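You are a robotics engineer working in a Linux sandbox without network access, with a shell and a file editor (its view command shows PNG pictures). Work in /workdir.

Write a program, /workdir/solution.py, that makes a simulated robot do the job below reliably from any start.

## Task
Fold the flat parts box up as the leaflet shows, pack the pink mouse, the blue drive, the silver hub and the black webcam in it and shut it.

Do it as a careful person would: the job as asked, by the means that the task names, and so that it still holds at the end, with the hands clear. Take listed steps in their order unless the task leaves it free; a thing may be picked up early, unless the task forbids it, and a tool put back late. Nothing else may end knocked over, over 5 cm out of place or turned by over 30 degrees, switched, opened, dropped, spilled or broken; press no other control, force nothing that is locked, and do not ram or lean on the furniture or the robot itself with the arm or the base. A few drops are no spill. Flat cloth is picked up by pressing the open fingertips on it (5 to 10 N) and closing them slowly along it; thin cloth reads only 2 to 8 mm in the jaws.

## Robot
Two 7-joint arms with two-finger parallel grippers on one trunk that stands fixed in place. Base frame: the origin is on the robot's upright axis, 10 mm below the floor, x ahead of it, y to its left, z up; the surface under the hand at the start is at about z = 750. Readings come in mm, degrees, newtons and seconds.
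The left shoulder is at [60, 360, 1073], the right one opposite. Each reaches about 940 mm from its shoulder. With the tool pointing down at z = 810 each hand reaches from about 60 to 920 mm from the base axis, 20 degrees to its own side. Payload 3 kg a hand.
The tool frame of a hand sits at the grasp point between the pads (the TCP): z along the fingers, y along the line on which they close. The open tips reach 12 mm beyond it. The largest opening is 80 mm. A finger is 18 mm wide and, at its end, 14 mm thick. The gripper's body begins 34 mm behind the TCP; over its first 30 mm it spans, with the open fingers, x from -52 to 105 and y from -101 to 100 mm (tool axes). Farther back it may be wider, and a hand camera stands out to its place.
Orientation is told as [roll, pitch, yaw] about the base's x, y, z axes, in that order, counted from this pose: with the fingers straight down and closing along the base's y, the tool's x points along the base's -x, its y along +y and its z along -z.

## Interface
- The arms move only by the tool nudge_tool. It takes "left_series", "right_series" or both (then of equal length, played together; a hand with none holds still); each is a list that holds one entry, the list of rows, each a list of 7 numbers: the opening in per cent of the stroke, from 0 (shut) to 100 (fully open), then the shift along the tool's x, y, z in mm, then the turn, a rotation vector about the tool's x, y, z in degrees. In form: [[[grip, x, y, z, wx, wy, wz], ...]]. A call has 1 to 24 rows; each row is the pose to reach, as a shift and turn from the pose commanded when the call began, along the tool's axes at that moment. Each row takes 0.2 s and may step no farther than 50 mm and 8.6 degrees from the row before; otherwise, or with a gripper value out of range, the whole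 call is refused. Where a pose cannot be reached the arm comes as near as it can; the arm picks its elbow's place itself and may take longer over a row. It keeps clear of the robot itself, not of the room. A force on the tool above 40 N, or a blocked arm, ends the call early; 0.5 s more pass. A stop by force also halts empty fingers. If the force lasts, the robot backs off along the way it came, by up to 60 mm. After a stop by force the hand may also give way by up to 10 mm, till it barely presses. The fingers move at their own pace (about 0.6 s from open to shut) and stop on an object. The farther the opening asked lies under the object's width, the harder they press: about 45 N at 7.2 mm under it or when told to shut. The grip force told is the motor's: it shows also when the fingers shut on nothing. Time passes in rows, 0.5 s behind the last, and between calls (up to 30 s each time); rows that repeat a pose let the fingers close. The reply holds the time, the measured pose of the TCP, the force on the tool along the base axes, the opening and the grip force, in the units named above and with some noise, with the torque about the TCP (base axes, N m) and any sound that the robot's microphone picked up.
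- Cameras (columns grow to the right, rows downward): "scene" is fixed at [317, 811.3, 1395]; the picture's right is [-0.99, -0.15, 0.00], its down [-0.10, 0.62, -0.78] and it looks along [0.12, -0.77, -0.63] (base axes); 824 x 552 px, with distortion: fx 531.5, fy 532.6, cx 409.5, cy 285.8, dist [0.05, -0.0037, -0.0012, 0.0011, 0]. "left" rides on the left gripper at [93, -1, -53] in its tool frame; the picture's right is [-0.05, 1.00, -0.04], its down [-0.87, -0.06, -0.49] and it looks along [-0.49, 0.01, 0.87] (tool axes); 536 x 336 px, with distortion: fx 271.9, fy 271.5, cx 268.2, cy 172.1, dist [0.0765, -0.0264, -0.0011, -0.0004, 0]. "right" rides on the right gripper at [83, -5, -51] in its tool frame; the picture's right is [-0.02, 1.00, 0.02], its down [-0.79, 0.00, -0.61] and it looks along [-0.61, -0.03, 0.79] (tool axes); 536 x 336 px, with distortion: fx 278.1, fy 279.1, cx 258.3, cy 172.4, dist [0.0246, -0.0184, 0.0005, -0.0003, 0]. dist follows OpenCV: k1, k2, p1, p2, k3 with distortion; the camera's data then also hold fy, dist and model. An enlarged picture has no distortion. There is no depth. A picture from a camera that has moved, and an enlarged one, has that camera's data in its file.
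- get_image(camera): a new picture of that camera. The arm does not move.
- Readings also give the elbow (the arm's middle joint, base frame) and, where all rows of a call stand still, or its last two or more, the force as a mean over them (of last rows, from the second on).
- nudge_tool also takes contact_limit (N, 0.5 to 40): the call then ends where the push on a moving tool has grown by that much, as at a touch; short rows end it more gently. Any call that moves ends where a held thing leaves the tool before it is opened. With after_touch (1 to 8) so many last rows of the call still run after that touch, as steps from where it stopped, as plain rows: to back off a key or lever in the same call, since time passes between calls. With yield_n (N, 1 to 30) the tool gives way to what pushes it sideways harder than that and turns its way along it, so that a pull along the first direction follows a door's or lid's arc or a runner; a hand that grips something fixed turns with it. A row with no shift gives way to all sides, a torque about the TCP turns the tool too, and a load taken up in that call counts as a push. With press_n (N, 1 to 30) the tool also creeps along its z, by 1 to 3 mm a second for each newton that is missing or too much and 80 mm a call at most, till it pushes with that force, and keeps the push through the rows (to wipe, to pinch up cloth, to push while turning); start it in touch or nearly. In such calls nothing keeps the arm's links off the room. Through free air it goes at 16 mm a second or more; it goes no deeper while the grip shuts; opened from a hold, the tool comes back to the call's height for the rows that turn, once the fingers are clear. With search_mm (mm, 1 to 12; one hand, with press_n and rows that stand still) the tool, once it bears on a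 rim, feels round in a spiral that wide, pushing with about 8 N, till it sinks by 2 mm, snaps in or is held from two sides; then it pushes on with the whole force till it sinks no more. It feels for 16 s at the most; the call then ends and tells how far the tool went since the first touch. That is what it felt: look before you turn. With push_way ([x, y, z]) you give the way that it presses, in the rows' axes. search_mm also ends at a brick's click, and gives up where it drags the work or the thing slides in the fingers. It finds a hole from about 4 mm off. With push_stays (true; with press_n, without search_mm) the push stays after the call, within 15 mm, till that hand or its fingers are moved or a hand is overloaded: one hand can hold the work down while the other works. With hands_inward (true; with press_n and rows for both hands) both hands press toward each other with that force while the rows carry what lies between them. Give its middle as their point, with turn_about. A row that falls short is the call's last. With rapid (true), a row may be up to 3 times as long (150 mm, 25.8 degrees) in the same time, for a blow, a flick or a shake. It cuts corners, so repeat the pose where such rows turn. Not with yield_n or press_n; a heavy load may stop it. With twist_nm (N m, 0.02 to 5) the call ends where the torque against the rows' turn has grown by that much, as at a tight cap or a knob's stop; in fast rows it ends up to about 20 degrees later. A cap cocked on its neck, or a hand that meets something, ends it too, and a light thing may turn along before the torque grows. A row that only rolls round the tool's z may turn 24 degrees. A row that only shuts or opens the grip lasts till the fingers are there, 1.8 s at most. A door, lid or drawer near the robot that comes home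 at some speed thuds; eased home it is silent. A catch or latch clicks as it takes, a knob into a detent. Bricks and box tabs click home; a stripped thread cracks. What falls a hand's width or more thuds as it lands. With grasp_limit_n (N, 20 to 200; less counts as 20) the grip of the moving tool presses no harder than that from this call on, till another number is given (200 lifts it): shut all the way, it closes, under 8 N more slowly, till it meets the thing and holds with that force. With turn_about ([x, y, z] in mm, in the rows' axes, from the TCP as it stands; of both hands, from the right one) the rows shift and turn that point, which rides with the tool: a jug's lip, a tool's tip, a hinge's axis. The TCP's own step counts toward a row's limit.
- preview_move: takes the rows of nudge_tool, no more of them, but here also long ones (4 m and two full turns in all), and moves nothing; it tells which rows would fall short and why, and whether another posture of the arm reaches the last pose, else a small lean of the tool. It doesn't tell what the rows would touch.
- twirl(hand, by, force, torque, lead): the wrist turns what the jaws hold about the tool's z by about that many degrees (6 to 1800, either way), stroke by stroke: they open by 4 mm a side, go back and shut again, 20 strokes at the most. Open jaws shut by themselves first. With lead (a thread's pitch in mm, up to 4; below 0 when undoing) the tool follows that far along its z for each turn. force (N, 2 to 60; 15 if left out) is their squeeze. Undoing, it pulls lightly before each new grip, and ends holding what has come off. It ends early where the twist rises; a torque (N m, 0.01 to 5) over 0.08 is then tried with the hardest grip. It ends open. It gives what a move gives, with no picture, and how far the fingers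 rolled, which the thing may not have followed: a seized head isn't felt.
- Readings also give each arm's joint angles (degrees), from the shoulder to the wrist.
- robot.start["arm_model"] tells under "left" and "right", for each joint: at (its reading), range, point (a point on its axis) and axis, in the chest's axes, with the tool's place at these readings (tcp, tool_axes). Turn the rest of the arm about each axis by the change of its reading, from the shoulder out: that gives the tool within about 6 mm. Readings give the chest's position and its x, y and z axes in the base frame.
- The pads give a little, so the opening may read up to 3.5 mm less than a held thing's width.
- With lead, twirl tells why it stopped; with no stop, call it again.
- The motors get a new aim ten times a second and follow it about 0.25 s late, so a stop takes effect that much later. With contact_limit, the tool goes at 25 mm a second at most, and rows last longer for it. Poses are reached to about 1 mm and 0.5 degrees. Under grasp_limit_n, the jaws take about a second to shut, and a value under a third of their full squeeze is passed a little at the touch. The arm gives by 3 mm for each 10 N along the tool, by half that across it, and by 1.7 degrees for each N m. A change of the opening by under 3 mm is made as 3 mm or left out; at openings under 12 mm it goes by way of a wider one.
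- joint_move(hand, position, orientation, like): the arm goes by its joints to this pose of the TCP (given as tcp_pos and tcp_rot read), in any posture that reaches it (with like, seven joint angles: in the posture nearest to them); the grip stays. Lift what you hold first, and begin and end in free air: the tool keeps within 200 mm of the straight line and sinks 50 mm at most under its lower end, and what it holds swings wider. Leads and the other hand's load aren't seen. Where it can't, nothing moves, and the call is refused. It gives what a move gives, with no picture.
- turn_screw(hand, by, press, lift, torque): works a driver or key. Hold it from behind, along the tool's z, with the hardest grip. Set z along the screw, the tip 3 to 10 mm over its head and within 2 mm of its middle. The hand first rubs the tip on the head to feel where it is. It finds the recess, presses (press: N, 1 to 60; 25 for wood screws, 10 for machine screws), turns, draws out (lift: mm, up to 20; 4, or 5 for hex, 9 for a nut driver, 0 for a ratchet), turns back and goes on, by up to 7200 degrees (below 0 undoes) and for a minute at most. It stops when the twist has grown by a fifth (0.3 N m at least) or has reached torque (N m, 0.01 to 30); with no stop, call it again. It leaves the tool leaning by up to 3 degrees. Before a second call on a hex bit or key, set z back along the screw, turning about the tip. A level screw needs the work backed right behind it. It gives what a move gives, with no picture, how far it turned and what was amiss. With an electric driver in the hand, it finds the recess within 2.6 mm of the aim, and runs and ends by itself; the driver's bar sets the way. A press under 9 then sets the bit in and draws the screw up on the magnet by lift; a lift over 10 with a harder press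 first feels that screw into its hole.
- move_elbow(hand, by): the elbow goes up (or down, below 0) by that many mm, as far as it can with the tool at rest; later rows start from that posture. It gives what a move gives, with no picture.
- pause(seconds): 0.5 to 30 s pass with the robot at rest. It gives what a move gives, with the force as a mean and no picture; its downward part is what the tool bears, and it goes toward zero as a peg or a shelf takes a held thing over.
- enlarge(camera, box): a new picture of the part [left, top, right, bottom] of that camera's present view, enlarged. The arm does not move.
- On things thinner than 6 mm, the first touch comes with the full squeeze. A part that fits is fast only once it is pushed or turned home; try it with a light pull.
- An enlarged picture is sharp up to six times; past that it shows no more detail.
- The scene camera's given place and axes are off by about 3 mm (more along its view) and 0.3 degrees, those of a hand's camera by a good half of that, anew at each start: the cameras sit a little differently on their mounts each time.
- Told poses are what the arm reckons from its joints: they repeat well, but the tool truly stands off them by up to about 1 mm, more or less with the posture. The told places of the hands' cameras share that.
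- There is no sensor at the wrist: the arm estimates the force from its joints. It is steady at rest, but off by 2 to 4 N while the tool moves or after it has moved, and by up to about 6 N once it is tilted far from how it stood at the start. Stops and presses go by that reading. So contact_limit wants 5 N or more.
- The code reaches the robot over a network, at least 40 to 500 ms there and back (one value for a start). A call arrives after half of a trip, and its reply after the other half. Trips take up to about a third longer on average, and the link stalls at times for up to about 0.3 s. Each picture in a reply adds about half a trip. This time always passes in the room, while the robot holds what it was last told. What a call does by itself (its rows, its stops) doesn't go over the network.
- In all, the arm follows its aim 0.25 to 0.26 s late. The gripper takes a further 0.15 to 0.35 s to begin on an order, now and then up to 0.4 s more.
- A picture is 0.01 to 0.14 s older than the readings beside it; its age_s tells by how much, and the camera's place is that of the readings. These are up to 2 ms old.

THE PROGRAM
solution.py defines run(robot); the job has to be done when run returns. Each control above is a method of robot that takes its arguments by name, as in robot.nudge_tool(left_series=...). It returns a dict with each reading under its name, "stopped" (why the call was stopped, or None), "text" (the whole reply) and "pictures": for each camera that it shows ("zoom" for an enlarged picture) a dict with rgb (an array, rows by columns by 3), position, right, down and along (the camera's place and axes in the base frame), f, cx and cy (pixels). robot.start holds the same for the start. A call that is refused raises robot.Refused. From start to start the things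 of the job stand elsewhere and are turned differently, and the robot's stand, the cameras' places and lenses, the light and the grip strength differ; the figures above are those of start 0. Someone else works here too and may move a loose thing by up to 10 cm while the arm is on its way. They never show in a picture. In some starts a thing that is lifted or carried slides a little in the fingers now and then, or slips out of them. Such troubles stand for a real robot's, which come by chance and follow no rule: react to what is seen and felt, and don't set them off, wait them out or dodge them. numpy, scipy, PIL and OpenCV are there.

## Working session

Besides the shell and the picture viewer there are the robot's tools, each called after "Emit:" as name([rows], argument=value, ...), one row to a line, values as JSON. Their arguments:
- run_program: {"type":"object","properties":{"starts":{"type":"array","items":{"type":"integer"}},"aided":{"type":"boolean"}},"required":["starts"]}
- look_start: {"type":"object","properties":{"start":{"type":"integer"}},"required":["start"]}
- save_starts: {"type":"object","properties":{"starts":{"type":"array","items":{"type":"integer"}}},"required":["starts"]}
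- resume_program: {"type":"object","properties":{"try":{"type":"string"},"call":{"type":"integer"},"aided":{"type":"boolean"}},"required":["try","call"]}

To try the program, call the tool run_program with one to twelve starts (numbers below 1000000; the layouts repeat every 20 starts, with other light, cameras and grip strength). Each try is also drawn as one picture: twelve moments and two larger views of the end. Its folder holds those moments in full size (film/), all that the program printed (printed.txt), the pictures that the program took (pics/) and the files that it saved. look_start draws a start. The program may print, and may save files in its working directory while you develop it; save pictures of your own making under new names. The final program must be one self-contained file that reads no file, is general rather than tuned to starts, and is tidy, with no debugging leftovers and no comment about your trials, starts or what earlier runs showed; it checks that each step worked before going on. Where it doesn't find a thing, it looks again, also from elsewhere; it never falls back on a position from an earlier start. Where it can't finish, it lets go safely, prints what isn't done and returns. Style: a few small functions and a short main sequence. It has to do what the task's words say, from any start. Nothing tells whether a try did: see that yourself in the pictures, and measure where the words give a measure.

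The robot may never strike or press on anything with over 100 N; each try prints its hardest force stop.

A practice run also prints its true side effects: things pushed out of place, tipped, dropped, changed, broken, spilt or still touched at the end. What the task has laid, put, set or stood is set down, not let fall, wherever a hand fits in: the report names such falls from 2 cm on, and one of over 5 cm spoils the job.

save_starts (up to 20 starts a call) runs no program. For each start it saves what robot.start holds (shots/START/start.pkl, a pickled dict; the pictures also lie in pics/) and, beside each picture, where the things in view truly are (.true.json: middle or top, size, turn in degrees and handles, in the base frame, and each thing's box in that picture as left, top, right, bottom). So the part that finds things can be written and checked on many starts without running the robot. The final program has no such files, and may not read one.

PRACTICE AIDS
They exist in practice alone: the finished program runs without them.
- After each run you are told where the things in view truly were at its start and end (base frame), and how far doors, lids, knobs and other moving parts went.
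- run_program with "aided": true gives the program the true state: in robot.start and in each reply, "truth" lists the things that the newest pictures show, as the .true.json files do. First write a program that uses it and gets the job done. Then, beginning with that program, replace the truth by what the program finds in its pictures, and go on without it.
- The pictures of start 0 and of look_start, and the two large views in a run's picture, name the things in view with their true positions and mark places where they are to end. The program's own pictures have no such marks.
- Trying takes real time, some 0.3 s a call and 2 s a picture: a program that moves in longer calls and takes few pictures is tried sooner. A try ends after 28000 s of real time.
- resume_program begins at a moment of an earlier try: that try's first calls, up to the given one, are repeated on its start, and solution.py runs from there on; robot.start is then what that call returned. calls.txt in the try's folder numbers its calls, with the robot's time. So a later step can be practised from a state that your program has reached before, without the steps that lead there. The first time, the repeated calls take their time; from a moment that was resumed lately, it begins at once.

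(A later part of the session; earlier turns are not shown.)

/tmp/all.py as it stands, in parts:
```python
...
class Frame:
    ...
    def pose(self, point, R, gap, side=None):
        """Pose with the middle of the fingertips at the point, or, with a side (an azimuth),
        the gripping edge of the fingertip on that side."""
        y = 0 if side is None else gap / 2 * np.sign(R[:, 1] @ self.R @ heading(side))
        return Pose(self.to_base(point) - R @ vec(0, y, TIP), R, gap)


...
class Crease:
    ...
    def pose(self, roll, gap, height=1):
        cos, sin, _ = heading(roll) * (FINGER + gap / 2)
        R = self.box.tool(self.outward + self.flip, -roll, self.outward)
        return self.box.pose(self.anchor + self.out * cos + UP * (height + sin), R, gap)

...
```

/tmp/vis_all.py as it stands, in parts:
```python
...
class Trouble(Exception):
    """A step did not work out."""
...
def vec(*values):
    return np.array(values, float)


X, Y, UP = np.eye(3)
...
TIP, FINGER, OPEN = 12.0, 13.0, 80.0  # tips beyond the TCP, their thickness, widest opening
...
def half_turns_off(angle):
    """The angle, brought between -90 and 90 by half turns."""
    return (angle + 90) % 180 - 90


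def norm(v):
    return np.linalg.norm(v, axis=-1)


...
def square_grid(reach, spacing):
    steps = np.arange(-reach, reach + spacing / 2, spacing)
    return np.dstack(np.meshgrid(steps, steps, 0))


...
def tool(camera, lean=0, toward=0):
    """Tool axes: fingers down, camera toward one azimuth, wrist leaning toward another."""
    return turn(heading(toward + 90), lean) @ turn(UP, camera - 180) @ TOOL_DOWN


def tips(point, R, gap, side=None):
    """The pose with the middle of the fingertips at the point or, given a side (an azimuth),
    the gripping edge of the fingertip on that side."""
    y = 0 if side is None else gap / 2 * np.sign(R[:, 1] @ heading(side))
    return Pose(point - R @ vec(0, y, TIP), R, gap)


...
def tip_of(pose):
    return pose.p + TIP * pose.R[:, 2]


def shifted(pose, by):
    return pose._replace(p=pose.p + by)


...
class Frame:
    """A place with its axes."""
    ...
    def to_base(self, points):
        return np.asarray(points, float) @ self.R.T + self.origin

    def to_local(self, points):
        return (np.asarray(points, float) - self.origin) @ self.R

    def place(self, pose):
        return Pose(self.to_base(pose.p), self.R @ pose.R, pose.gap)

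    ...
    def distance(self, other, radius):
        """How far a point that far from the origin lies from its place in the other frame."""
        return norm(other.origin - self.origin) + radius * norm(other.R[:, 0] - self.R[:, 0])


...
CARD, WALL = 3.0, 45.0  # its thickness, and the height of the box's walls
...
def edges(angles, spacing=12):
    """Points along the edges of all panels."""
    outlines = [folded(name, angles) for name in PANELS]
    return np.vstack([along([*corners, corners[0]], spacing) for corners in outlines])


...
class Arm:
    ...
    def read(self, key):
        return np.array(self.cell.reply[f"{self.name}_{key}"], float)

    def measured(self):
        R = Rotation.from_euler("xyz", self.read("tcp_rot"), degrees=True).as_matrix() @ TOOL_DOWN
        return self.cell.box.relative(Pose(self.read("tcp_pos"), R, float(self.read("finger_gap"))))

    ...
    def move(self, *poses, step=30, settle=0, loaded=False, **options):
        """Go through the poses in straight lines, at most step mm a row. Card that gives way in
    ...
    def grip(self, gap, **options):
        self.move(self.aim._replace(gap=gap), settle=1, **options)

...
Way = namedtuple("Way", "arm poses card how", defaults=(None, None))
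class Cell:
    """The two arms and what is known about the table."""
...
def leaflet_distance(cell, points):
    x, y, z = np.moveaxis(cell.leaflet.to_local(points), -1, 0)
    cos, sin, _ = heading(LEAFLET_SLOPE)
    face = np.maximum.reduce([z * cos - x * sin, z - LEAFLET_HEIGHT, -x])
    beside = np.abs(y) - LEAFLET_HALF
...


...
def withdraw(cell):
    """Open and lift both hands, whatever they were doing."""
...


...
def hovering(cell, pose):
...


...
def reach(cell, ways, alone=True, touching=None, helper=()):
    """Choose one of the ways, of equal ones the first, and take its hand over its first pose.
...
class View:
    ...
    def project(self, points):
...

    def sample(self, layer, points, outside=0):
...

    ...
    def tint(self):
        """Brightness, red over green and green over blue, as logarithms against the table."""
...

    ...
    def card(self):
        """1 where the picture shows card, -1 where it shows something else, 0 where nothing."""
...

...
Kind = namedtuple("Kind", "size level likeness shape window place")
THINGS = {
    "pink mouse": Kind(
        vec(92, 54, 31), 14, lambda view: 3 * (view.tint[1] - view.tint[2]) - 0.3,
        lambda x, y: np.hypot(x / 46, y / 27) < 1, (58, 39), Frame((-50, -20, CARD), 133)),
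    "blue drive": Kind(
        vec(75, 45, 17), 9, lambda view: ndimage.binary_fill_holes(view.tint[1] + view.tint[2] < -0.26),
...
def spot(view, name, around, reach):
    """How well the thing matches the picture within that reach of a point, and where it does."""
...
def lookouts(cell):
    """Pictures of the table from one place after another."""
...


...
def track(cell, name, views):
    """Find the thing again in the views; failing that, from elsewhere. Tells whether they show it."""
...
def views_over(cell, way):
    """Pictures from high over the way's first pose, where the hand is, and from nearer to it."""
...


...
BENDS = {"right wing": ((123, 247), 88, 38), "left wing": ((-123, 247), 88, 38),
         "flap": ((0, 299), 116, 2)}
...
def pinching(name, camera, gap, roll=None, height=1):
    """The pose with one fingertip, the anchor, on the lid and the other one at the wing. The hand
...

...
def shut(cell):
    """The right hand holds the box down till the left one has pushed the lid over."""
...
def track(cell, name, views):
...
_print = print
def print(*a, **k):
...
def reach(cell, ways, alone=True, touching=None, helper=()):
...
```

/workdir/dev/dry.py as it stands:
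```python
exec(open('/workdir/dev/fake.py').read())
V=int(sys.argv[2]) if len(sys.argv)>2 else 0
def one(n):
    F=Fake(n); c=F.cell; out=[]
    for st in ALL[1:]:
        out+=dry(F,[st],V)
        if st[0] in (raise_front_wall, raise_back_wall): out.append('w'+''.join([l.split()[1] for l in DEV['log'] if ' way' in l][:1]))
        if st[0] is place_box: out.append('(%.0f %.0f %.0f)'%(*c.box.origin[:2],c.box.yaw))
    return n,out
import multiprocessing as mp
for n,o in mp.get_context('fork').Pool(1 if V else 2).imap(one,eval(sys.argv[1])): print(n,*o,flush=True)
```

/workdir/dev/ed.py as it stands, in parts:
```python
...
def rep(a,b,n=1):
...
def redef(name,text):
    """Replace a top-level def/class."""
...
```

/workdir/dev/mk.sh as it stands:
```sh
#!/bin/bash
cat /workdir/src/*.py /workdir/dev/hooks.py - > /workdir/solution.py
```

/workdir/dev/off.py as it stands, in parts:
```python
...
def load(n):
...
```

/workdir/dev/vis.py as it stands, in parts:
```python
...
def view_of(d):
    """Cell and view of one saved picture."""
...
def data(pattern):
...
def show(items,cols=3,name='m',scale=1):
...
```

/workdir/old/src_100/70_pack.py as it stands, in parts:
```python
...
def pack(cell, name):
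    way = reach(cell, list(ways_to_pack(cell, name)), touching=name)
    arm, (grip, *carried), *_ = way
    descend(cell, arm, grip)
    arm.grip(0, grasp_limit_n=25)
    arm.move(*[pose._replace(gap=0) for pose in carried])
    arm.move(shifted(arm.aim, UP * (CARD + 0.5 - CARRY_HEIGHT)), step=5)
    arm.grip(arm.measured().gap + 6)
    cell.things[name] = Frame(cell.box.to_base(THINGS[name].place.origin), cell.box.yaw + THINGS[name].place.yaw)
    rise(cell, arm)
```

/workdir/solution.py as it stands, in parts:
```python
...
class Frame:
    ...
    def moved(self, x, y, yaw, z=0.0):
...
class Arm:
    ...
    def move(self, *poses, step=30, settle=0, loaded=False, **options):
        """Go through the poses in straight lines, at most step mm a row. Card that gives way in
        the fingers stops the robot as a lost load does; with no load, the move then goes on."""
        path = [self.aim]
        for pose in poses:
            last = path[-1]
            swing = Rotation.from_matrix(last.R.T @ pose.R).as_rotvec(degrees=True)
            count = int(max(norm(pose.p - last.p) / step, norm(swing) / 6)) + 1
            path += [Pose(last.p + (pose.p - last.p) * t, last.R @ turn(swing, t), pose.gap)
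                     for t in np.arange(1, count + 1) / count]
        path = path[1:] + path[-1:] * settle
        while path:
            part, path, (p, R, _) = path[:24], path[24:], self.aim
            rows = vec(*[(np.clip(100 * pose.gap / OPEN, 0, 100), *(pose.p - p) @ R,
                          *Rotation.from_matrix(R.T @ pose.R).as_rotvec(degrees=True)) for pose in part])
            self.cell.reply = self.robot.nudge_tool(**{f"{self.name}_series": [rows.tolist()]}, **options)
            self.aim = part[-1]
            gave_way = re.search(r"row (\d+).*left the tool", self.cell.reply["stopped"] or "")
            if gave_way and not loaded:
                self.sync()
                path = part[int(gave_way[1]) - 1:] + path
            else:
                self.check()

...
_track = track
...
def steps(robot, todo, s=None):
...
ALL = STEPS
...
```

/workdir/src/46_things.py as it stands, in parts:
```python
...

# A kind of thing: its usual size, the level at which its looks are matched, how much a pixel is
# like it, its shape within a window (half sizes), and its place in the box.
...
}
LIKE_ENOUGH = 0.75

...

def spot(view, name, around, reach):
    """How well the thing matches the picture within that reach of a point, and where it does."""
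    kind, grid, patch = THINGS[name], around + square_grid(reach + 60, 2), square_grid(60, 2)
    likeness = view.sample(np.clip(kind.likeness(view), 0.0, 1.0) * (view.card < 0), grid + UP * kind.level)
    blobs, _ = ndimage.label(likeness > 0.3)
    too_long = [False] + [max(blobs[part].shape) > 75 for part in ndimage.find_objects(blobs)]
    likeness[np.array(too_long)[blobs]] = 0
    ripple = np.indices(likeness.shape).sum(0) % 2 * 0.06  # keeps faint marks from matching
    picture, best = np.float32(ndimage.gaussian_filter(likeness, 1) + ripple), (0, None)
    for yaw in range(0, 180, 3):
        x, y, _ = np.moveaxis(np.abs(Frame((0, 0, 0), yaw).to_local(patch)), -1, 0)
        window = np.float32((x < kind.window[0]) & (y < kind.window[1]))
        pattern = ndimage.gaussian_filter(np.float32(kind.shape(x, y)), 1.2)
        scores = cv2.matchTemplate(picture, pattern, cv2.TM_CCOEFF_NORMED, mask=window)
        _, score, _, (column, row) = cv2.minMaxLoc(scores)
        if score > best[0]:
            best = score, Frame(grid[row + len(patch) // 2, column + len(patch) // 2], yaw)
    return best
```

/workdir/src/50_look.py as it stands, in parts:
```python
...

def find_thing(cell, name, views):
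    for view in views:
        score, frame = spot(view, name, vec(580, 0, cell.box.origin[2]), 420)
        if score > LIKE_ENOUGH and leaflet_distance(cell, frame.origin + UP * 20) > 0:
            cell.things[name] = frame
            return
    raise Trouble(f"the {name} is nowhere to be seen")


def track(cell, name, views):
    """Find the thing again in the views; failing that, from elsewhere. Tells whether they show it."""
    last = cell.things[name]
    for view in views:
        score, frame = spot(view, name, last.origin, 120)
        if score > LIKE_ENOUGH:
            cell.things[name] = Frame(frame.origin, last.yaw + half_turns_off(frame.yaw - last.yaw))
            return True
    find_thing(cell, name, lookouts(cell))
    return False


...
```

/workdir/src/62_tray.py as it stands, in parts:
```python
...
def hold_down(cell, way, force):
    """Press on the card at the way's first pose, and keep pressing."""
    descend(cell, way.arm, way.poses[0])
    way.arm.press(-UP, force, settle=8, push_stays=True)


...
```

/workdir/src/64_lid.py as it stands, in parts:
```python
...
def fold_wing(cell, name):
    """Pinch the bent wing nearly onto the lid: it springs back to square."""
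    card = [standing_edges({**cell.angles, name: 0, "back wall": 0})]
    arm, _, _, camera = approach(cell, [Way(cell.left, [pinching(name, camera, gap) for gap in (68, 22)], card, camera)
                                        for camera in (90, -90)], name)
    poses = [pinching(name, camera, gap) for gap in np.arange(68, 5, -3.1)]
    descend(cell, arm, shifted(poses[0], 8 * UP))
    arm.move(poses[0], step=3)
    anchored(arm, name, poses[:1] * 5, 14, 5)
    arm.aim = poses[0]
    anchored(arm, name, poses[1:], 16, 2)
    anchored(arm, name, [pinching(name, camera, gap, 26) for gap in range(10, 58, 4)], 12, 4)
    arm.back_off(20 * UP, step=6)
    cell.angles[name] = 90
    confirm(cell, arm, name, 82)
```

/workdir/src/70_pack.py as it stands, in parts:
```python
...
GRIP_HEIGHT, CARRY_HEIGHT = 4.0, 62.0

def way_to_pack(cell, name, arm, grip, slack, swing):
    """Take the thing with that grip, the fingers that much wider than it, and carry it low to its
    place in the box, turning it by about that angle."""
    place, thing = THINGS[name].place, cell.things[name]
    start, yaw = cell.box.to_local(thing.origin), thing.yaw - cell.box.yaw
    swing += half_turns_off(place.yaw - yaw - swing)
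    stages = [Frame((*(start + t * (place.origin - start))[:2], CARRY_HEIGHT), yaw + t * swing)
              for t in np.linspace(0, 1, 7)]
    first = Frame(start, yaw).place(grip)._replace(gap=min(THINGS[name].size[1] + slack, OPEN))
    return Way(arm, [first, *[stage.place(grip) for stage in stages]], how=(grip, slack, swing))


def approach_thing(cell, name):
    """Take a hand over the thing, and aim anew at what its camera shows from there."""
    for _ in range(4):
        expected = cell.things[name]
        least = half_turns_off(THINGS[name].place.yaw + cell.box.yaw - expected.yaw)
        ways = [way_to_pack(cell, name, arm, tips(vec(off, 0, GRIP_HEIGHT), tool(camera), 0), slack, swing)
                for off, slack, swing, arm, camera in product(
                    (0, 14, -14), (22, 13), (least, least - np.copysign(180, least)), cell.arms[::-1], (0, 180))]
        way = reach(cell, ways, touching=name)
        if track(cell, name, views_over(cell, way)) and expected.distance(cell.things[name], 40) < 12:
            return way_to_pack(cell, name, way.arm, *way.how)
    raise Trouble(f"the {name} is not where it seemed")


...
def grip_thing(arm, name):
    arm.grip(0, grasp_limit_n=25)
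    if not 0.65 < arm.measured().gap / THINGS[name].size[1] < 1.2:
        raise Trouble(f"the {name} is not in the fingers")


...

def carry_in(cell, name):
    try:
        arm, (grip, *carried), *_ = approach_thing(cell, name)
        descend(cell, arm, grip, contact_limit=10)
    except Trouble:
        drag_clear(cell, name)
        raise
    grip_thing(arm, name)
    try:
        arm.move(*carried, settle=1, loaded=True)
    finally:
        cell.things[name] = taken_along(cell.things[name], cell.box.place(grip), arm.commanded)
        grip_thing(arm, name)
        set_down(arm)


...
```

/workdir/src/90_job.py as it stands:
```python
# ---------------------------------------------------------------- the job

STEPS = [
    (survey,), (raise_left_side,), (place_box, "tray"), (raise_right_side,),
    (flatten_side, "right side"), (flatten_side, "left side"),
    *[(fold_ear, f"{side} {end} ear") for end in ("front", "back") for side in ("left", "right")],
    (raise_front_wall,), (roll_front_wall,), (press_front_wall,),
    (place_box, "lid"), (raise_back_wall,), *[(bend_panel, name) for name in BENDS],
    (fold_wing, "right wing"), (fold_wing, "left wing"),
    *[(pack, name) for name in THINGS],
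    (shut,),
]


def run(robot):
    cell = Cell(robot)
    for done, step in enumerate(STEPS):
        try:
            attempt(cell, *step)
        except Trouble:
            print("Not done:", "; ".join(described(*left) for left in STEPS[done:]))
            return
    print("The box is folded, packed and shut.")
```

```bash
cd /workdir && export OMP_NUM_THREADS=1 && cat > /tmp/h2.py <<'E'
exec(open('/workdir/dev/vis.py').read())
def mk(sp,k):
  def pale(view):
    bright, reddish, yellowish = view.tint
    grey = (np.hypot(reddish, yellowish) < 0.14) * (bright > -0.6) * np.float32(view.seen)
    spread = sp * view.K[0, 0] / (view.camera.origin[2] - view.arm.cell.box.origin[2])
    around, weight = (ndimage.gaussian_filter(part, spread) for part in (bright * grey, grey + 1e-3))
    return grey * (k * (bright - around / weight) + ndimage.binary_fill_holes(view.card > 0))
  return pale
OPT={'a':(9,12,24,11,22),'b':(9,25,24,11,20),'c':(14,25,24,11,19),'d':(9,25,18,15,24),'e':(14,25,18,15,23),'f':(14,25,21,13,21),'g':(20,25,21,13,20)}
for n,(sp,k,lv,w,ww) in OPT.items(): THINGS[n]=Kind(vec(88,30,18),lv,mk(sp,k),lambda x,y,w=w:(x<46)&(y<w),(54,ww),None)
def job(a):
    tag,d=a; c,v=view_of(d); t=d['T'].get('silver hub')
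    if not t or 'silver hub' not in d['fresh']: return
    p=vec(*t['centre'][:2],c.box.origin[2])
    if not t['tilt']:
        m=np.zeros_like(v.seen); px=np.int32(v.project(Frame(p,t['yaw']).to_base(vec(*product((-37,37),(-10,10),(18,)))))); cv2.fillConvexPoly(m,cv2.convexHull(px),1)
        if m.sum()<20: return
        v.colour[m>0]=np.percentile(v.colour[m>0],80,axis=0)
    out=[]
    for n in OPT:
        s,f=spot(v,n,p,30); out.append((s,norm(f.to_local(t['centre'])[:2])))
    return (d['tag'][0],t['tilt']),out
A=[(t,d) for t,d in data('123_start1*') if (d['tag'][0]=='lookouts' and d['n']<670 and d['n']>30) or (d['tag'][1] or '').startswith('pack sh') and d['n']<665]
import multiprocessing as mp
R=[r for r in mp.get_context('fork').Pool(2).map(job,A) if r and r[1][0][0]>.1]
for key in sorted({r[0] for r in R}):
    M=np.array([r[1] for r in R if r[0]==key]); _print(key,len(M),' '.join('%s %.2f/%.2f e%.0f'%(n,M[:,i,0].min(),np.median(M[:,i,0]),np.percentile(M[:,i,1],85)) for i,n in enumerate(OPT)))
E
timeout 550 python3 /tmp/h2.py
```

```text
('look', 0) 19 a 0.87/0.90 e7 b 0.85/0.88 e7 c 0.85/0.88 e7 d 0.83/0.89 e3 e 0.83/0.88 e3 f 0.86/0.90 e4 g 0.85/0.89 e4
('lookouts', 0) 1 a 0.89/0.89 e8 b 0.85/0.85 e8 c 0.81/0.81 e6 d 0.98/0.98 e2 e 0.97/0.97 e2 f 0.92/0.92 e4 g 0.89/0.89 e3
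('lookouts', 90) 6 a 0.64/0.80 e24 b 0.61/0.81 e24 c 0.55/0.81 e26 d 0.57/0.67 e22 e 0.55/0.65 e29 f 0.56/0.73 e27 g 0.65/0.69 e34
('views_over', 0) 32 a 0.56/0.69 e29 b 0.64/0.79 e12 c 0.67/0.82 e12 d 0.63/0.83 e9 e 0.66/0.86 e8 f 0.69/0.87 e10 g 0.24/0.83 e16
('views_over', 90) 4 a 0.81/0.84 e3 b 0.81/0.86 e3 c 0.82/0.90 e3 d 0.62/0.68 e23 e 0.67/0.73 e6 f 0.75/0.81 e4 g 0.74/0.80 e4
```

```bash
cd /workdir && python3 - <<'E'
exec(open('/workdir/dev/ed.py').read())
s=open('/workdir/src/46_things.py').read()
i,j=s.index('# A kind of thing'),s.index('LIKE_ENOUGH =')
s=s[:i]+'''def paleness(view):
    """How much a grey pixel stands out from the shadow or the card around it."""
    bright, reddish, yellowish = view.tint
    grey = (np.hypot(reddish, yellowish) < 0.14) * (bright > -0.6) * np.float32(view.seen)
    spread = 14 * view.K[0, 0] / view.arm.cell.box.to_local(view.camera.origin)[2]
    around, weight = (ndimage.gaussian_filter(part, spread) for part in (bright * grey, grey + 1e-3))
    return grey * (25 * (bright - around / weight) + ndimage.binary_fill_holes(view.card > 0))


# How a thing looks: the level at which it is matched, how much a pixel is like it, and its shape
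# within a window (half sizes). A thing that has fallen may show its other side.
Look = namedtuple("Look", "level likeness shape window")
Kind = namedtuple("Kind", "size place look other_side", defaults=[None])
THINGS = {
    "pink mouse": Kind(
        vec(92, 54, 31), Frame((-50, -20, CARD), 133),
        Look(14, lambda view: 3 * (view.tint[1] - view.tint[2]) - 0.3,
             lambda x, y: np.hypot(x / 46, y / 27) < 1, (58, 39))),
    "blue drive": Kind(
        vec(75, 45, 17), Frame((-21, 48, CARD), 0),
        Look(9, lambda view: ndimage.binary_fill_holes(view.tint[1] + view.tint[2] < -0.26),
             lambda x, y: (x < 40) & (y < 24), (52, 35))),
    "silver hub": Kind(  # known by its row of four dark ports
        vec(88, 30, 18), Frame((56, 24, CARD), 117),
        Look(18, lambda view: 1.5 * ndimage.black_tophat(view.colour[..., 0], 15),
             lambda x, y: (x < 36) & (np.abs(x % 19 - 9.5) < 3.5) & (y < 7), (40, 12)),
        Look(22, paleness, lambda x, y: (x < 46) & (y < 12), (54, 20))),
    "black webcam": Kind(
        vec(72, 31, 26), Frame((21, -25, CARD), 134),
        Look(13, lambda view: -2 * (view.colour - view.arm.white).max(2) - 0.9,
             lambda x, y: (x < 39) & (y < 16), (54, 32))),
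}
'''+s[j:]
open('/workdir/src/46_things.py','w').write(s)
rep('''def spot(view, name, around, reach):
    """How well the thing matches the picture within that reach of a point, and where it does."""
    kind, grid, patch = THINGS[name], around + square_grid(reach + 60, 2), square_grid(60, 2)
    likeness = view.sample(np.clip(kind.likeness(view), 0.0, 1.0) * (view.card < 0), grid + UP * kind.level)''',
'''def spot(view, looks, around, reach):
    """Where, within that reach of a point, the picture shows a thing with those looks, or None."""
    grid, patch = around + square_grid(reach + 60, 2), square_grid(60, 2)
    likeness = np.clip(looks.likeness(view), 0.0, 1.0) * (view.card < 0)
    likeness = view.sample(likeness, grid + UP * looks.level)''')
rep('+ ripple), (0, None)','+ ripple), (LIKE_ENOUGH, None)')
rep('(x < kind.window[0]) & (y < kind.window[1])','(x < looks.window[0]) & (y < looks.window[1])')
rep('kind.shape(x, y)','looks.shape(x, y)')
rep('''column + len(patch) // 2], yaw)
    return best''','''column + len(patch) // 2], yaw)
    return best[1]''')
rep('Look = namedtuple("Look"','Looks = namedtuple("Looks"'); rep('        Look(','        Looks(',None); rep('size place look other_side','size place looks other_side')
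redef('find_thing','''
def sighting(cell, name, view, around, reach):
    """Where the view shows the thing, or None. Its other side only counts near its last place."""
    kind = THINGS[name]
    frame = spot(view, kind.looks, around, reach)
    if not frame and kind.other_side and name in cell.things:
        frame = spot(view, kind.other_side, cell.things[name].origin, 70)
    return frame if frame and leaflet_distance(cell, frame.origin + UP * 20) > 0 else None


def find_thing(cell, name, views):
    for view in views:
        if frame := sighting(cell, name, view, vec(580, 0, cell.box.origin[2]), 420):
            cell.things[name] = frame
            return
    raise Trouble(f"the {name} is nowhere to be seen")
''')
rep('''        score, frame = spot(view, name, last.origin, 120)
        if score > LIKE_ENOUGH:
''','''        if frame := sighting(cell, name, view, last.origin, 120):
''')
rep('if not 0.65 < arm.measured().gap','if not 0.42 < arm.measured().gap')
rep('''    poses = [pinching(name, camera, gap) for gap in np.arange(68, 5, -3.1)]
''','''    poses = [pinching(name, camera, gap) for gap in np.arange(68, 5, -3.1)]
    poses += [pinching(name, camera, poses[-1].gap, roll) for roll in (22, 18)]
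''')
E
cat runs/123_start109/summary.txt | cut -c1-150 | tail -3; dev/lg 123 109 300 346 | grep -v "way\|descend\|rise\|let_go"
```

```text
@261 fold_ear rbe rbe=90 rs=86 e1,2 
@290 raise_front_ fw=21 rbe=86 rs=90 e4,2 
@319 roll_front_w fw=16 e1,2,2,2 R(the inner wall does not go home) #391 descend 53 N  R #413 descend 49 N  R #434 descend 50 N  R FAIL the right arm 
#300 take_hold l 101,52,26 ln32 F0,1,1 g2.6:45N  rbe=87 rs=90
#301 grip_card l 101,52,26 ln32 F0,1,1 g2.6:45N  
#302 reach r -14,-117,110 ln23 F2,0,-0 g31.7:0N  
#307 hold_down r -14,-118,7 ln23 F-3,-1,14 g13.9:0N  
#308 raise_fro l 102,-22,129 ln24 F2,5,3 g2.6:45N oF-2,-2,13 box+0,-34,-0.2 TILT54 bw=-2 fw=48 wt=6
#309 raise_fro r -14,-198,51 ln23 F1,2,1 g13.9:0N  box-0,-37,-0.2 TILT53 fw=46 iw=2
#310 raise_fro l 101,53,26 ln32 F-1,-0,2 g2.6:45N  box+0,-2,-0.2 TILT2 bw=2 fw=22 wt=1
#315 stand_by r -215,-733,280 ln0 F2,1,0 g31.7:0N  box+0,-2,-0.2
#316 reach l 0,-102,230 ln0 F-0,0,1 g31.7:0N  box+0,-2,-0.2
#318 views_ove l -0,-102,110 ln0 F-1,0,1 g79.9:0N  box+0,-2,-0.2
#319 LOOK True {'fw': 22} box-0,+2,-0.4
===== roll_front_w
#320 reach l 102,48,230 ln0 F-1,-0,2 g79.9:0N  box-0,+2,-0.4
#322 views_ove l 101,48,110 ln0 F-0,-0,1 g0.0:35N  box-0,+2,-0.4
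#323 LOOK True {'fw': 23} box-1,+1,-0.4
#328 take_hold l 102,48,26 ln30 F-1,1,1 g7.9:0N  box-1,+1,-0.4
#329 take_hold l 102,48,26 ln30 F-1,2,1 g2.6:44N  
#330 grip_card l 102,48,26 ln30 F-0,1,1 g2.6:45N  
#331 reach r -20,-201,110 ln15 F2,-1,1 g31.7:0N  
#336 roll_fron r -16,-185,35 ln14 F0,-0,27 g14.9:0N  box-1,+1,+0.6 fw=20
#337 roll_fron r -20,-167,50 ln22 F1,0,1 g30.0:0N  
#338 roll_fron r -20,-153,60 ln25 F1,0,1 g44.2:0N  
#339 roll_fron r -20,-134,68 ln25 F2,-1,-0 g44.2:0N  
#340 roll_fron r -20,-112,70 ln25 F1,1,0 g44.2:0N  
#341 roll_fron r -20,-93,64 ln25 F0,-0,-1 g44.2:0N  
#342 roll_fron r -20,-80,52 ln25 F0,0,1 g44.2:0N  
#343 roll_fron r -20,-71,42 ln25 F0,-0,1 g40.3:0N  
#344 roll_fron r -20,-67,35 ln15 F1,0,1 g37.0:0N  
#345 roll_fron r -20,-67,27 ln0 F1,-0,-1 g34.0:0N  
#346 roll_fron r -20,-68,16 ln0 F1,1,1 g31.0:0N  
```

```bash
cd /workdir && dev/lg 123 109 331 336; dev/lg 123 109 386 392;  grep -h "raise_front_" runs/123_*/summary.txt | cut -d' ' -f3 | tr '\n' ' '; python3 - <<'E'
import pickle,cv2,numpy as np
D,S=pickle.load(open('/workdir/runs/123_start109/data.pkl','rb'))
ims=[]
for d in D:
    if d['n'] in (317,319,321,323):
        ims.append(cv2.imdecode(d['pic']['rgb'],1)[...,::-1]); print(d['n'],d['T'].get('pink mouse')['centre'],d['state']['things']['pink mouse'],d['state']['box'])
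print([(d['n'],d['T']['pink mouse']['centre'][:2]) for d in D if 'pink mouse' in d['fresh']][::4])
cv2.imwrite('/tmp/a.png',np.hstack(ims[:2]))
E
```

```text
#331 reach r -20,-201,110 ln15 F2,-1,1 g31.7:0N  
   way 2 of 4
#332 descend r -20,-199,110 ln15 F2,-1,1 g15.8:0N  
#333 descend r -20,-199,110 ln15 F2,-1,1 g15.8:0N  
#334 descend r -20,-200,46 ln15 F1,0,2 g15.8:0N  
#335 descend r -18,-200,35 ln14 F-5,-1,30 g15.2:0N  
#336 roll_fron r -16,-185,35 ln14 F0,-0,27 g14.9:0N  box-1,+1,+0.6 fw=20
#386 grip_card l 102,48,26 ln30 F-0,1,-1 g2.6:45N  
#387 reach r 12,-203,110 ln15 F1,-0,1 g32.0:0N  
   way 0 of 4
#388 descend r 12,-203,110 ln15 F0,0,1 g15.8:0N  
#389 descend r 12,-203,110 ln15 F0,1,1 g15.8:0N  
#390 descend r 12,-203,38 ln15 F-1,-0,3 g15.8:0N oF-7,7,18 
#391 descend r 14,-203,37 ln14 F3,0,4 g15.8:0N  
   !! stopped in row 4 (right hand): 53 N 
RETRY roll front wall failed: the right arm stopped in row 4 (right hand): the force on the tool passed its limit at 53 N (the readings are 
#392 let_go r 15,-203,39 ln14 F3,1,4 g31.7:0N  
fw=22 fw=21 fw=22 fw=22 fw=20 fw=21 fw=21 fw=21 fw=21 fw=22 fw=21 fw=22 317 [483.0, -56.0, 747.0] ([482.0, -58.0, 731.6000182770406], 66.0) ([467.2998108002523, 243.17402052724063, 731.6000182770406], 14.219007025551756)
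319 [483.0, -56.0, 747.0] ([482.0, -58.0, 731.6000182770406], 66.0) ([467.2998108002523, 243.17402052724063, 731.6000182770406], 14.219007025551756)
321 [483.0, -56.0, 747.0] ([482.0, -58.0, 731.6000182770406], 66.0) ([468.5565971258756, 238.97698581779525, 731.6000182770406], 14.417554730172283)
323 [483.0, -56.0, 747.0] ([482.0, -58.0, 731.6000182770406], 66.0) ([468.5565971258756, 238.97698581779525, 731.6000182770406], 14.417554730172283)
[(5, [483.0, -56.0]), (19, [483.0, -56.0]), (28, [483.0, -56.0]), (63, [483.0, -56.0]), (81, [483.0, -56.0]), (112, [483.0, -56.0]), (145, [483.0, -56.0]), (180, [483.0, -56.0]), (208, [483.0, -56.0]), (237, [483.0, -56.0]), (266, [483.0, -56.0]), (294, [483.0, -56.0]), (323, [483.0, -56.0]), (401, [524.0, 10.0])]
```

View /tmp/a.png

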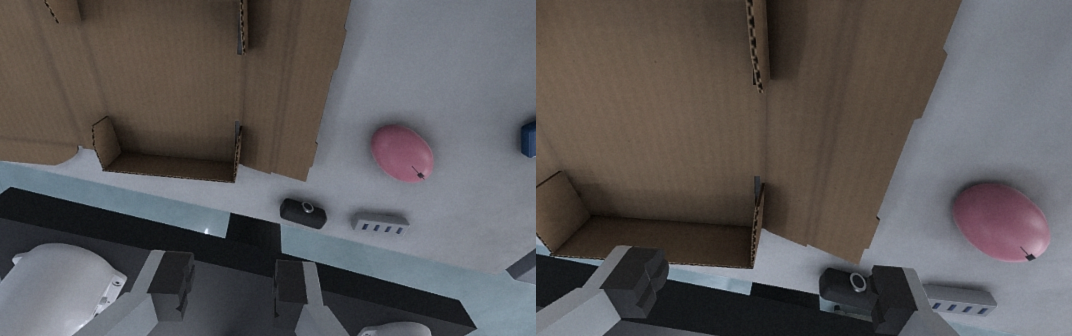

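```bash
cd /workdir; grep -h "descend" runs/12[13]_*/log.txt | awk '{split(substr($6,2),a,","); f=sqrt(a[1]^2+a[2]^2+a[3]^2); if (f>7) print}' | cut -c1-90; dev/lg 123 118 612 615 | cut -c1-200 | head -16; python3 - <<'E'
import pickle
D,S=pickle.load(open('/workdir/runs/123_start118/data.pkl','rb'))
s=S[613]; print(s['leaflet'],s['box'],s['things'])
E
```

```text
#271 descend l -141,76,25 ln25 F-0,1,7 g0.0:25N  lbe=-27
#468 descend l -141,251,126 ln45 F-7,2,0 g69.9:0N  
#335 descend r -18,-200,35 ln14 F-5,-1,30 g15.2:0N  
#612 views_ove r 0,-40,110 ln0 F-0,-3,0 g79.9:0N  box+2,-0,+0.4
#613 LOOK True {} 
===== pack bw
  why r j4@0:-90 rm@5:2 ot@5:2 cd@8:65 | j4@0:-90 rm@5:2 ot@5:2 cd@8:65 | j4@0:-90 rm@5:2 ot@5:2 cd@8:65 dq35 th34
  why r j4@0:-90 rm@5:2 ot@5:2 cd@8:65 | j4@0:-90 rm@5:2 ot@5:2 cd@8:65 | j4@0:-90 rm@5:2 ot@5:2 cd@8:65 dq34 th34
  why l j4@0:-90 rm@6:6 ot@6:6 cd@8:65 | j4@0:-90 rm@6:6 ot@6:6 cd@8:65 | j4@0:-90 rm@6:6 ot@6:6 cd@8:65 dq64 th34
  why l j4@0:-90 rm@6:37 ot@6:37 cd@8:65 | j4@0:-90 rm@6:37 ot@6:37 cd@8:65 | j4@0:-90 rm@6:37 ot@6:37 cd@8:65 dq64 th34
  why r j4@0:-90 rm@5:-12 ot@5:-12 cd@9:66 | j4@0:-90 rm@5:-12 ot@5:-12 cd@9:66 | j4@0:-90 rm@5:-12 ot@5:-12 cd@9:66 dq350 th34
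  why r j4@0:-90 rm@6:14 ot@6:14 cd@9:66 | j4@0:-90 rm@6:14 ot@6:14 cd@9:66 | j4@0:-90 rm@6:14 ot@6:14 cd@9:66 dq35 th34
  why l j4@0:-90 rm@2:91 ot@2:91 cd@2:99 | j4@0:-90 rm@2:80 ot@2:80 cd@2:99 | j4@0:-90 rm@2:99 ot@2:99 cd@2:99 dq7 th32
  why l j4@0:-90 rm@2:77 ot@2:77 cd@2:99 | j4@0:-90 rm@2:64 ot@2:64 cd@2:99 | j4@0:-90 rm@2:87 ot@2:87 cd@2:99 dq7 th32
  why l j4@0:-90 rm@2:77 ot@2:77 cd@2:99 | j4@0:-90 rm@2:64 ot@2:64 cd@2:99 | j4@0:-90 rm@2:87 ot@2:87 cd@2:99 dq7 th32
  why r j4@0:-90 rm@2:163 ot@2:163 cd@2:99 | j4@0:-90 rm@2:164 ot@2:164 cd@2:99 | j4@0:-90 rm@2:161 ot@2:161 cd@2:99 dq9 th32
  why r j4@0:-90 rm@2:189 ot@2:189 cd@2:99 | j4@0:-90 rm@2:189 ot@2:189 cd@2:99 | j4@0:-90 rm@2:187 ot@2:187 cd@2:99 dq9 th32
  why r j4@0:-90 rm@2:158 ot@2:158 cd@2:99 | j4@0:-90 rm@2:160 ot@2:160 cd@2:99 | j4@0:-90 rm@2:157 ot@2:157 cd@2:99 dq9 th32
#614 reach r 0,-40,229 ln0 F-1,-4,-1 g79.9:0N  
([711.8157432845778, 154.13666346318547, 747.6000182770406], 12.15576716700954) ([466.5399678191616, 267.75005946299297, 747.6000182770406], -2.2339343590928507) {'pink mouse': ([413.53405212520323, 254.23937262539596, 747.6000182770406], 126.0), 'blue drive': ([445.4925077749828, 320.1184574341496, 747.6000182770406], 174.0), 'silver hub': ([523.3982853877899, 291.10755016612757, 747.6000182770406], 114.00000000000001), 'black webcam': ([924.0, -308.0, 747.6000182770406], 12.0)}
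```

```bash
cd /workdir && export OMP_NUM_THREADS=1 && cat > /tmp/w.py <<'E'
exec(open('/workdir/dev/vis.py').read())
items=[]
for tag,d in data('123_start118'):
    if d['tag'][0]=='lookouts':
        c,v=view_of(d); items.append((v,vec((924,-308,760),(627,33,760)),str(d['n'])))
show(items[:2],2)
E
python3 /tmp/w.py
```

```text
(no output)
```

View /workdir/pics/m.png

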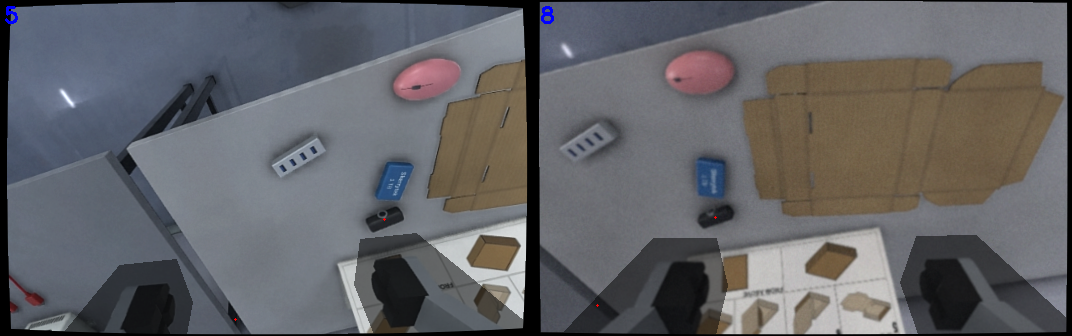

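```bash
cd /workdir; grep -n "def sighting" -A32 src/50_look.py; grep -n "contact_limit" src/*.py; grep -n "roll in (22" src/*.py
```

```text
40:def sighting(cell, name, view, around, reach):
41-    """Where the view shows the thing, or None. Its other side only counts near its last place."""
42-    kind = THINGS[name]
43-    frame = spot(view, kind.looks, around, reach)
44-    if not frame and kind.other_side and name in cell.things:
45-        frame = spot(view, kind.other_side, cell.things[name].origin, 70)
46-    return frame if frame and leaflet_distance(cell, frame.origin + UP * 20) > 0 else None
47-
48-
49-def find_thing(cell, name, views):
50-    for view in views:
51-        if frame := sighting(cell, name, view, vec(580, 0, cell.box.origin[2]), 420):
52-            cell.things[name] = frame
53-            return
54-    raise Trouble(f"the {name} is nowhere to be seen")
55-
56-
57-def track(cell, name, views):
58-    """Find the thing again in the views; failing that, from elsewhere. Tells whether they show it."""
59-    last = cell.things[name]
60-    for view in views:
61-        if frame := sighting(cell, name, view, last.origin, 120):
62-            cell.things[name] = Frame(frame.origin, last.yaw + half_turns_off(frame.yaw - last.yaw))
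63-            return True
64-    find_thing(cell, name, lookouts(cell))
65-    return False
66-
67-
68-def find_table_edge(cell, views):
69-    """The line on the robot's side of the box that has table on one side and not on the other."""
70-    def tints(view, points):
71-        return np.dstack([view.sample(np.where(view.seen, part, np.nan), points, np.nan)
72-                          for part in view.tint]) / (0.25, 0.06, 0.06)
src/30_arm.py:162:            self.move(shifted(self.aim, UP * (height - tip_of(self.aim)[2])), step=step, contact_limit=7)
src/70_pack.py:46:    descend(cell, way.arm, over([azimuth(way.poses[0].R[:, 0])])[0].poses[0], contact_limit=10)
src/70_pack.py:90:        descend(cell, arm, grip, contact_limit=10)
src/64_lid.py:66:    poses += [pinching(name, camera, poses[-1].gap, roll) for roll in (22, 18)]
```

```bash
cd /workdir && python3 - <<'E'
exec(open('/workdir/dev/ed.py').read())
redef('find_thing','''
def find_thing(cell, name, views):
    """Look for the thing till two views agree on its place; failing that, the first one counts."""
    found = []
    for view in views:
        if frame := sighting(cell, name, view, vec(580, 0, cell.box.origin[2]), 420):
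            agreeing = [earlier for earlier in found if earlier.distance(frame, 0) < 20]
            found = agreeing or found + [frame]
            if agreeing:
                break
    if not found:
        raise Trouble(f"the {name} is nowhere to be seen")
    cell.things[name] = found[0]
''')
redef('descend','''
def descend(cell, arm, pose):
    """Come down to the pose from over it, with the fingers set before, feeling for what is in the way."""
    arm.move(hovering(cell, pose))
    arm.grip(pose.gap)
    arm.move(shifted(pose, UP * max(25, WALL + 10 - tip_of(pose)[2])), step=20)
    arm.move(pose, step=8, contact_limit=12)
''')
rep('.poses[0], contact_limit=10)','.poses[0])'); rep('descend(cell, arm, grip, contact_limit=10)','descend(cell, arm, grip)')
redef('attempt',''); redef('described','')
redef('way_to_pack','''
def way_to_carry(cell, name, place, arm, grip, slack, swing):
    """Take the thing with that grip, the fingers that much wider than it, and carry it low to the
    place, turning it by about that angle."""
    thing = cell.things[name]
    start, yaw = cell.box.to_local(thing.origin), thing.yaw - cell.box.yaw
    swing += half_turns_off(place.yaw - yaw - swing)
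    stages = [Frame((*(start + t * (place.origin - start))[:2], CARRY_HEIGHT), yaw + t * swing)
              for t in np.linspace(0, 1, 7)]
    first = Frame(start, yaw).place(grip)._replace(gap=min(THINGS[name].size[1] + slack, OPEN))
    return Way(arm, [first, *[stage.place(grip) for stage in stages]], how=(grip, slack, swing))
''')
redef('approach_thing','''
def approach_thing(cell, name, place):
    """Take a hand over the thing, and aim anew at what its camera shows from there."""
    for _ in range(4):
        expected = cell.things[name]
        least = half_turns_off(place.yaw + cell.box.yaw - expected.yaw)
        choices = product((0, 14, -14), (22, 13), (least, least - np.copysign(180, least)),
                          cell.arms[::-1], (0, 180))
        ways = [way_to_carry(cell, name, place, arm, tips(vec(off, 0, GRIP_HEIGHT), tool(camera), 0), *how)
                for off, *how, arm, camera in choices]
        way = reach(cell, ways, touching=name)
        if track(cell, name, views_over(cell, way)) and expected.distance(cell.things[name], 40) < 12:
            return way_to_carry(cell, name, place, way.arm, *way.how)
    raise Trouble(f"the {name} is not where it seemed")
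''')
rep('def carry_in(cell, name):','def carry(cell, name, place):'); rep('= approach_thing(cell, name)','= approach_thing(cell, name, place)')
rep('        carry_in(cell, name)','        carry(cell, name, THINGS[name].place)')
s=open('/workdir/src/70_pack.py').read().rstrip('\n')+'''


def put_back(cell):
    """Return the things that someone has moved close to the card."""
    def from_card(thing):
        return norm(edges(cell.angles) - cell.box.to_local(thing.origin)).min()

    before = dict(cell.things)
    for name, views in zip(THINGS, tee(lookouts(cell), len(THINGS))):
        find_thing(cell, name, views)
    for name, thing in before.items():
        if from_card(cell.things[name]) < min(from_card(thing) - 20, 110):
            carry(cell, name, Frame(cell.box.to_local(thing.origin), thing.yaw - cell.box.yaw))


'''
open('/workdir/src/70_pack.py','w').write(s)
open('/workdir/src/90_job.py','w').write('''# ---------------------------------------------------------------- the job

FOLDING = [
    (raise_left_side,), (place_box, "tray"), (raise_right_side,),
    (flatten_side, "right side"), (flatten_side, "left side"),
    *[(fold_ear, f"{side} {end} ear") for end in ("front", "back") for side in ("left", "right")],
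    (raise_front_wall,), (roll_front_wall,), (press_front_wall,),
    (place_box, "lid"), (raise_back_wall,), *[(bend_panel, name) for name in BENDS],
    (fold_wing, "right wing"), (fold_wing, "left wing"),
]
STEPS = [(survey,), *FOLDING, *[(pack, name) for name in THINGS], (shut,)]


def described(step, *arguments):
    return ": ".join([step.__name__.replace("_", " "), *arguments])


def attempt(cell, step, *arguments, tries=5):
    """Do the step; where it goes wrong, take the hands off, clear the way and begin it again."""
    for remaining in reversed(range(tries)):
        try:
            return step(cell, *arguments)
        except Trouble as trouble:
            print(f"{described(step, *arguments)} failed: {trouble}")
            withdraw(cell)
            if not remaining:
                raise
        if (step, *arguments) in FOLDING:
            with suppress(Trouble):
                put_back(cell)
            withdraw(cell)


def run(robot):
    cell = Cell(robot)
    for done, step in enumerate(STEPS):
        try:
            attempt(cell, *step)
        except Trouble:
            print("Not done:", "; ".join(described(*left) for left in STEPS[done:]))
            return
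    print("The box is folded, packed and shut.")
''')
E
dev/lg 123 100 42 49; dev/lg 123 104 50 57; dev/lg 123 103 72 75; dev/lg 123 114 162 167;  dev/lg 123 101 399 405
```

```text
#42 descend r -209,-53,110 ln0 F0,-0,1 g14.2:0N oF-6,1,23 
#43 descend r -210,-52,64 ln0 F1,-1,1 g14.2:0N oF-6,1,24 
#44 descend r -210,-52,39 ln0 F-0,-1,1 g14.2:0N oF-6,1,23 
#45 rub_edge_ r -171,-12,0 ln1 F-1,-1,1 g14.2:0N oF-6,1,23 
#46 rub_edge_ r -166,-12,0 ln1 F-4,-1,4 g13.1:0N oF-6,1,23 
#47 rub_edge_ r -161,-12,0 ln1 F-13,-3,6 g11.0:0N oF1,1,20 box+4,+1,+0.1
#48 rub_edge_ r -161,-12,0 ln1 F-1,-3,3 g14.0:0N  box+7,+0,+0.1
   !! stopped in row 2 (left hand): 40 N 
RETRY raise left side failed: the right arm stopped in row 2 (left hand): the force on the tool passed its limit at 40 N (the readings are f
#49 let_go r -161,-12,0 ln1 F-1,-2,1 g32.0:0N  box+16,+2,+1.1
#50 rub_edge_ r -153,-12,20 ln4 F-13,-0,-1 g12.4:0N oF5,-1,21 box+8,+2,+0.2 ls=27
#51 rub_edge_ r -146,-12,29 ln7 F-11,-1,3 g12.6:0N oF5,-1,21 box+8,+2,+0.2 ls=44
#52 rub_edge_ r -177,-13,29 ln7 F-1,1,1 g14.0:0N oF4,-1,21 box+8,+2,+0.2 ls=17
#53 raise_lef r -180,-12,2 ln0 F-0,0,-1 g14.0:0N oF4,-1,21 box+8,+2,+0.2
#54 raise_lef r -104,-11,39 ln16 F-2,-4,14 g14.4:2N oF5,-1,22 box+8,+2,+0.2 ls=102
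#55 raise_lef r -90,-11,33 ln16 F3,-2,14 g15.2:4N oF4,-1,23 box+8,+2,+0.2 ls=122
#56 raise_lef r -124,-11,21 ln15 F-1,2,-0 g14.0:0N  box+11,+2,+1.2 ls=69
   !! stopped in row 3 (right hand): 40 N 
RETRY raise left side failed: the right arm stopped in row 3 (right hand): the force on the tool passed its limit at 40 N (the readings are 
#57 let_go r -123,-12,21 ln15 F-1,1,-1 g31.8:0N  box+15,+3,+1.2 ls=77
#72 descend l -116,45,23 ln0 F-2,3,2 g43.5:0N  
#73 take_hold l -116,45,22 ln0 F-2,3,2 g16.5:0N  
#74 take_hold l -102,44,29 ln0 F-1,4,2 g2.3:35N  ls=90
   !! stopped in row 2 (left hand): 40 N 
RETRY place box: tray failed: the left arm stopped in row 2 (left hand): the force on the tool passed its limit at 40 N (the readings are fr
#75 let_go l -102,44,29 ln0 F-2,4,2 g32.2:1N  ls=69
#162 flatten_s r -73,-44,24 ln0 F-10,-7,24 g23.4:0N  box+4,+0,+0.5 lbe=-21 lfe=-20 ls=147
#163 flatten_s r -73,-44,24 ln0 F-2,-1,10 g23.4:0N  box+4,+0,+0.5 lbe=-27 lfe=-27
#164 flatten_s r -71,-44,20 ln0 F-9,-6,23 g23.8:0N  box+4,+0,+0.5 lbe=-45 lfe=-45 ls=154
#165 flatten_s r -71,-44,19 ln0 F-2,-0,8 g23.8:0N  box+3,+0,+0.5 lbe=-57 lfe=-57 ls=156
#166 flatten_s r -70,-44,19 ln0 F-3,0,5 g23.8:0N  box+4,+0,+0.5 lbe=-64 lfe=-64 ls=157
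   !! stopped in row 5 (right hand): 47 N 
RETRY flatten side: left side failed: the right arm stopped in row 5 (right hand): the force on the tool passed its limit at 47 N (the readi
#167 let_go r -70,-45,20 ln0 F-3,-1,4 g31.6:0N  box+3,+1,+0.5 lbe=-60 lfe=-59 ls=156
#399 take_hold l 101,-19,26 ln28 F-0,1,-1 g2.8:38N  
#400 grip_card l 101,-20,26 ln28 F-0,1,-1 g2.8:38N  
#401 raise_bac l 102,-4,62 ln7 F1,2,-2 g0.0:30N  box+0,+6,+0.4
   !! stopped in row 6 (left hand): the held thing left the tool
#402 raise_bac l 102,60,106 ln37 F-1,1,2 g0.0:29N  box+0,+6,+0.4
#403 raise_bac l 109,-14,50 ln26 F-2,3,4 g0.0:29N  box+2,-1,+0.4
   !! stopped in row 15 (left hand): 48 N 
RETRY raise back wall failed: the left arm stopped in row 15 (left hand): the force on the tool passed its limit at 48 N (the readings are f
#404 let_go l 109,-14,50 ln26 F1,2,4 g31.8:0N  box-12,+1,-0.6 rs=92
#405 rise l 109,-13,108 ln26 F-1,2,-0 g32.0:0N  box-12,+1,-0.6
```

```bash
cd /workdir && export OMP_NUM_THREADS=1 && python3 - <<'E'
exec(open('/workdir/dev/ed.py').read())
rep('if gave_way and not loaded:','if gave_way and not loaded and self.measured().gap > 1:')
rep('''stops the robot as a lost load does; with no load, the move then goes on."""''','''stops the robot as a lost load does; if it is still there, the move goes on."""''')
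E
cp -r src old/src_124; dev/mk.sh <<'E'
def run(robot): steps(robot, ALL)
E
python3 -m pyflakes solution.py 2>&1 | head; timeout 300 python3 dev/dry.py "[1,9]"; cat > /tmp/w.py <<'E'
exec(open('/workdir/dev/vis.py').read())
for run,ns in (('123_start118',(5,8)),):
    V=[view_of(d) for t,d in data(run) if d['n'] in ns]; c=V[-1][0]; c.box=c.box.moved(0,0,0,2)
    for n in THINGS: find_thing(c,n,[v for _,v in V]); _print(n,c.things[n].origin)
V=[view_of(d) for t,d in data('123_start105') if d['n'] in (643,645)]; c=V[0][0]; _print(_track(c,'silver hub',[v for _,v in V[::-1]]),c.things['silver hub'].origin,c.things['silver hub'].yaw)
E
python3 /tmp/w.py
```

```text
python3.13: No module named pyflakes
1 (531 152 -3) w0 (538 152 -11) w0
9 (447 268 9) w0 (434 281 -7) w0
pink mouse [358.  54. 747.]
blue drive [540.  38. 747.]
silver hub [ 468. -140.  747.]
black webcam [ 928. -310.  747.]
True [ 574.  -281.9  738. ] 53.999999999999986
```

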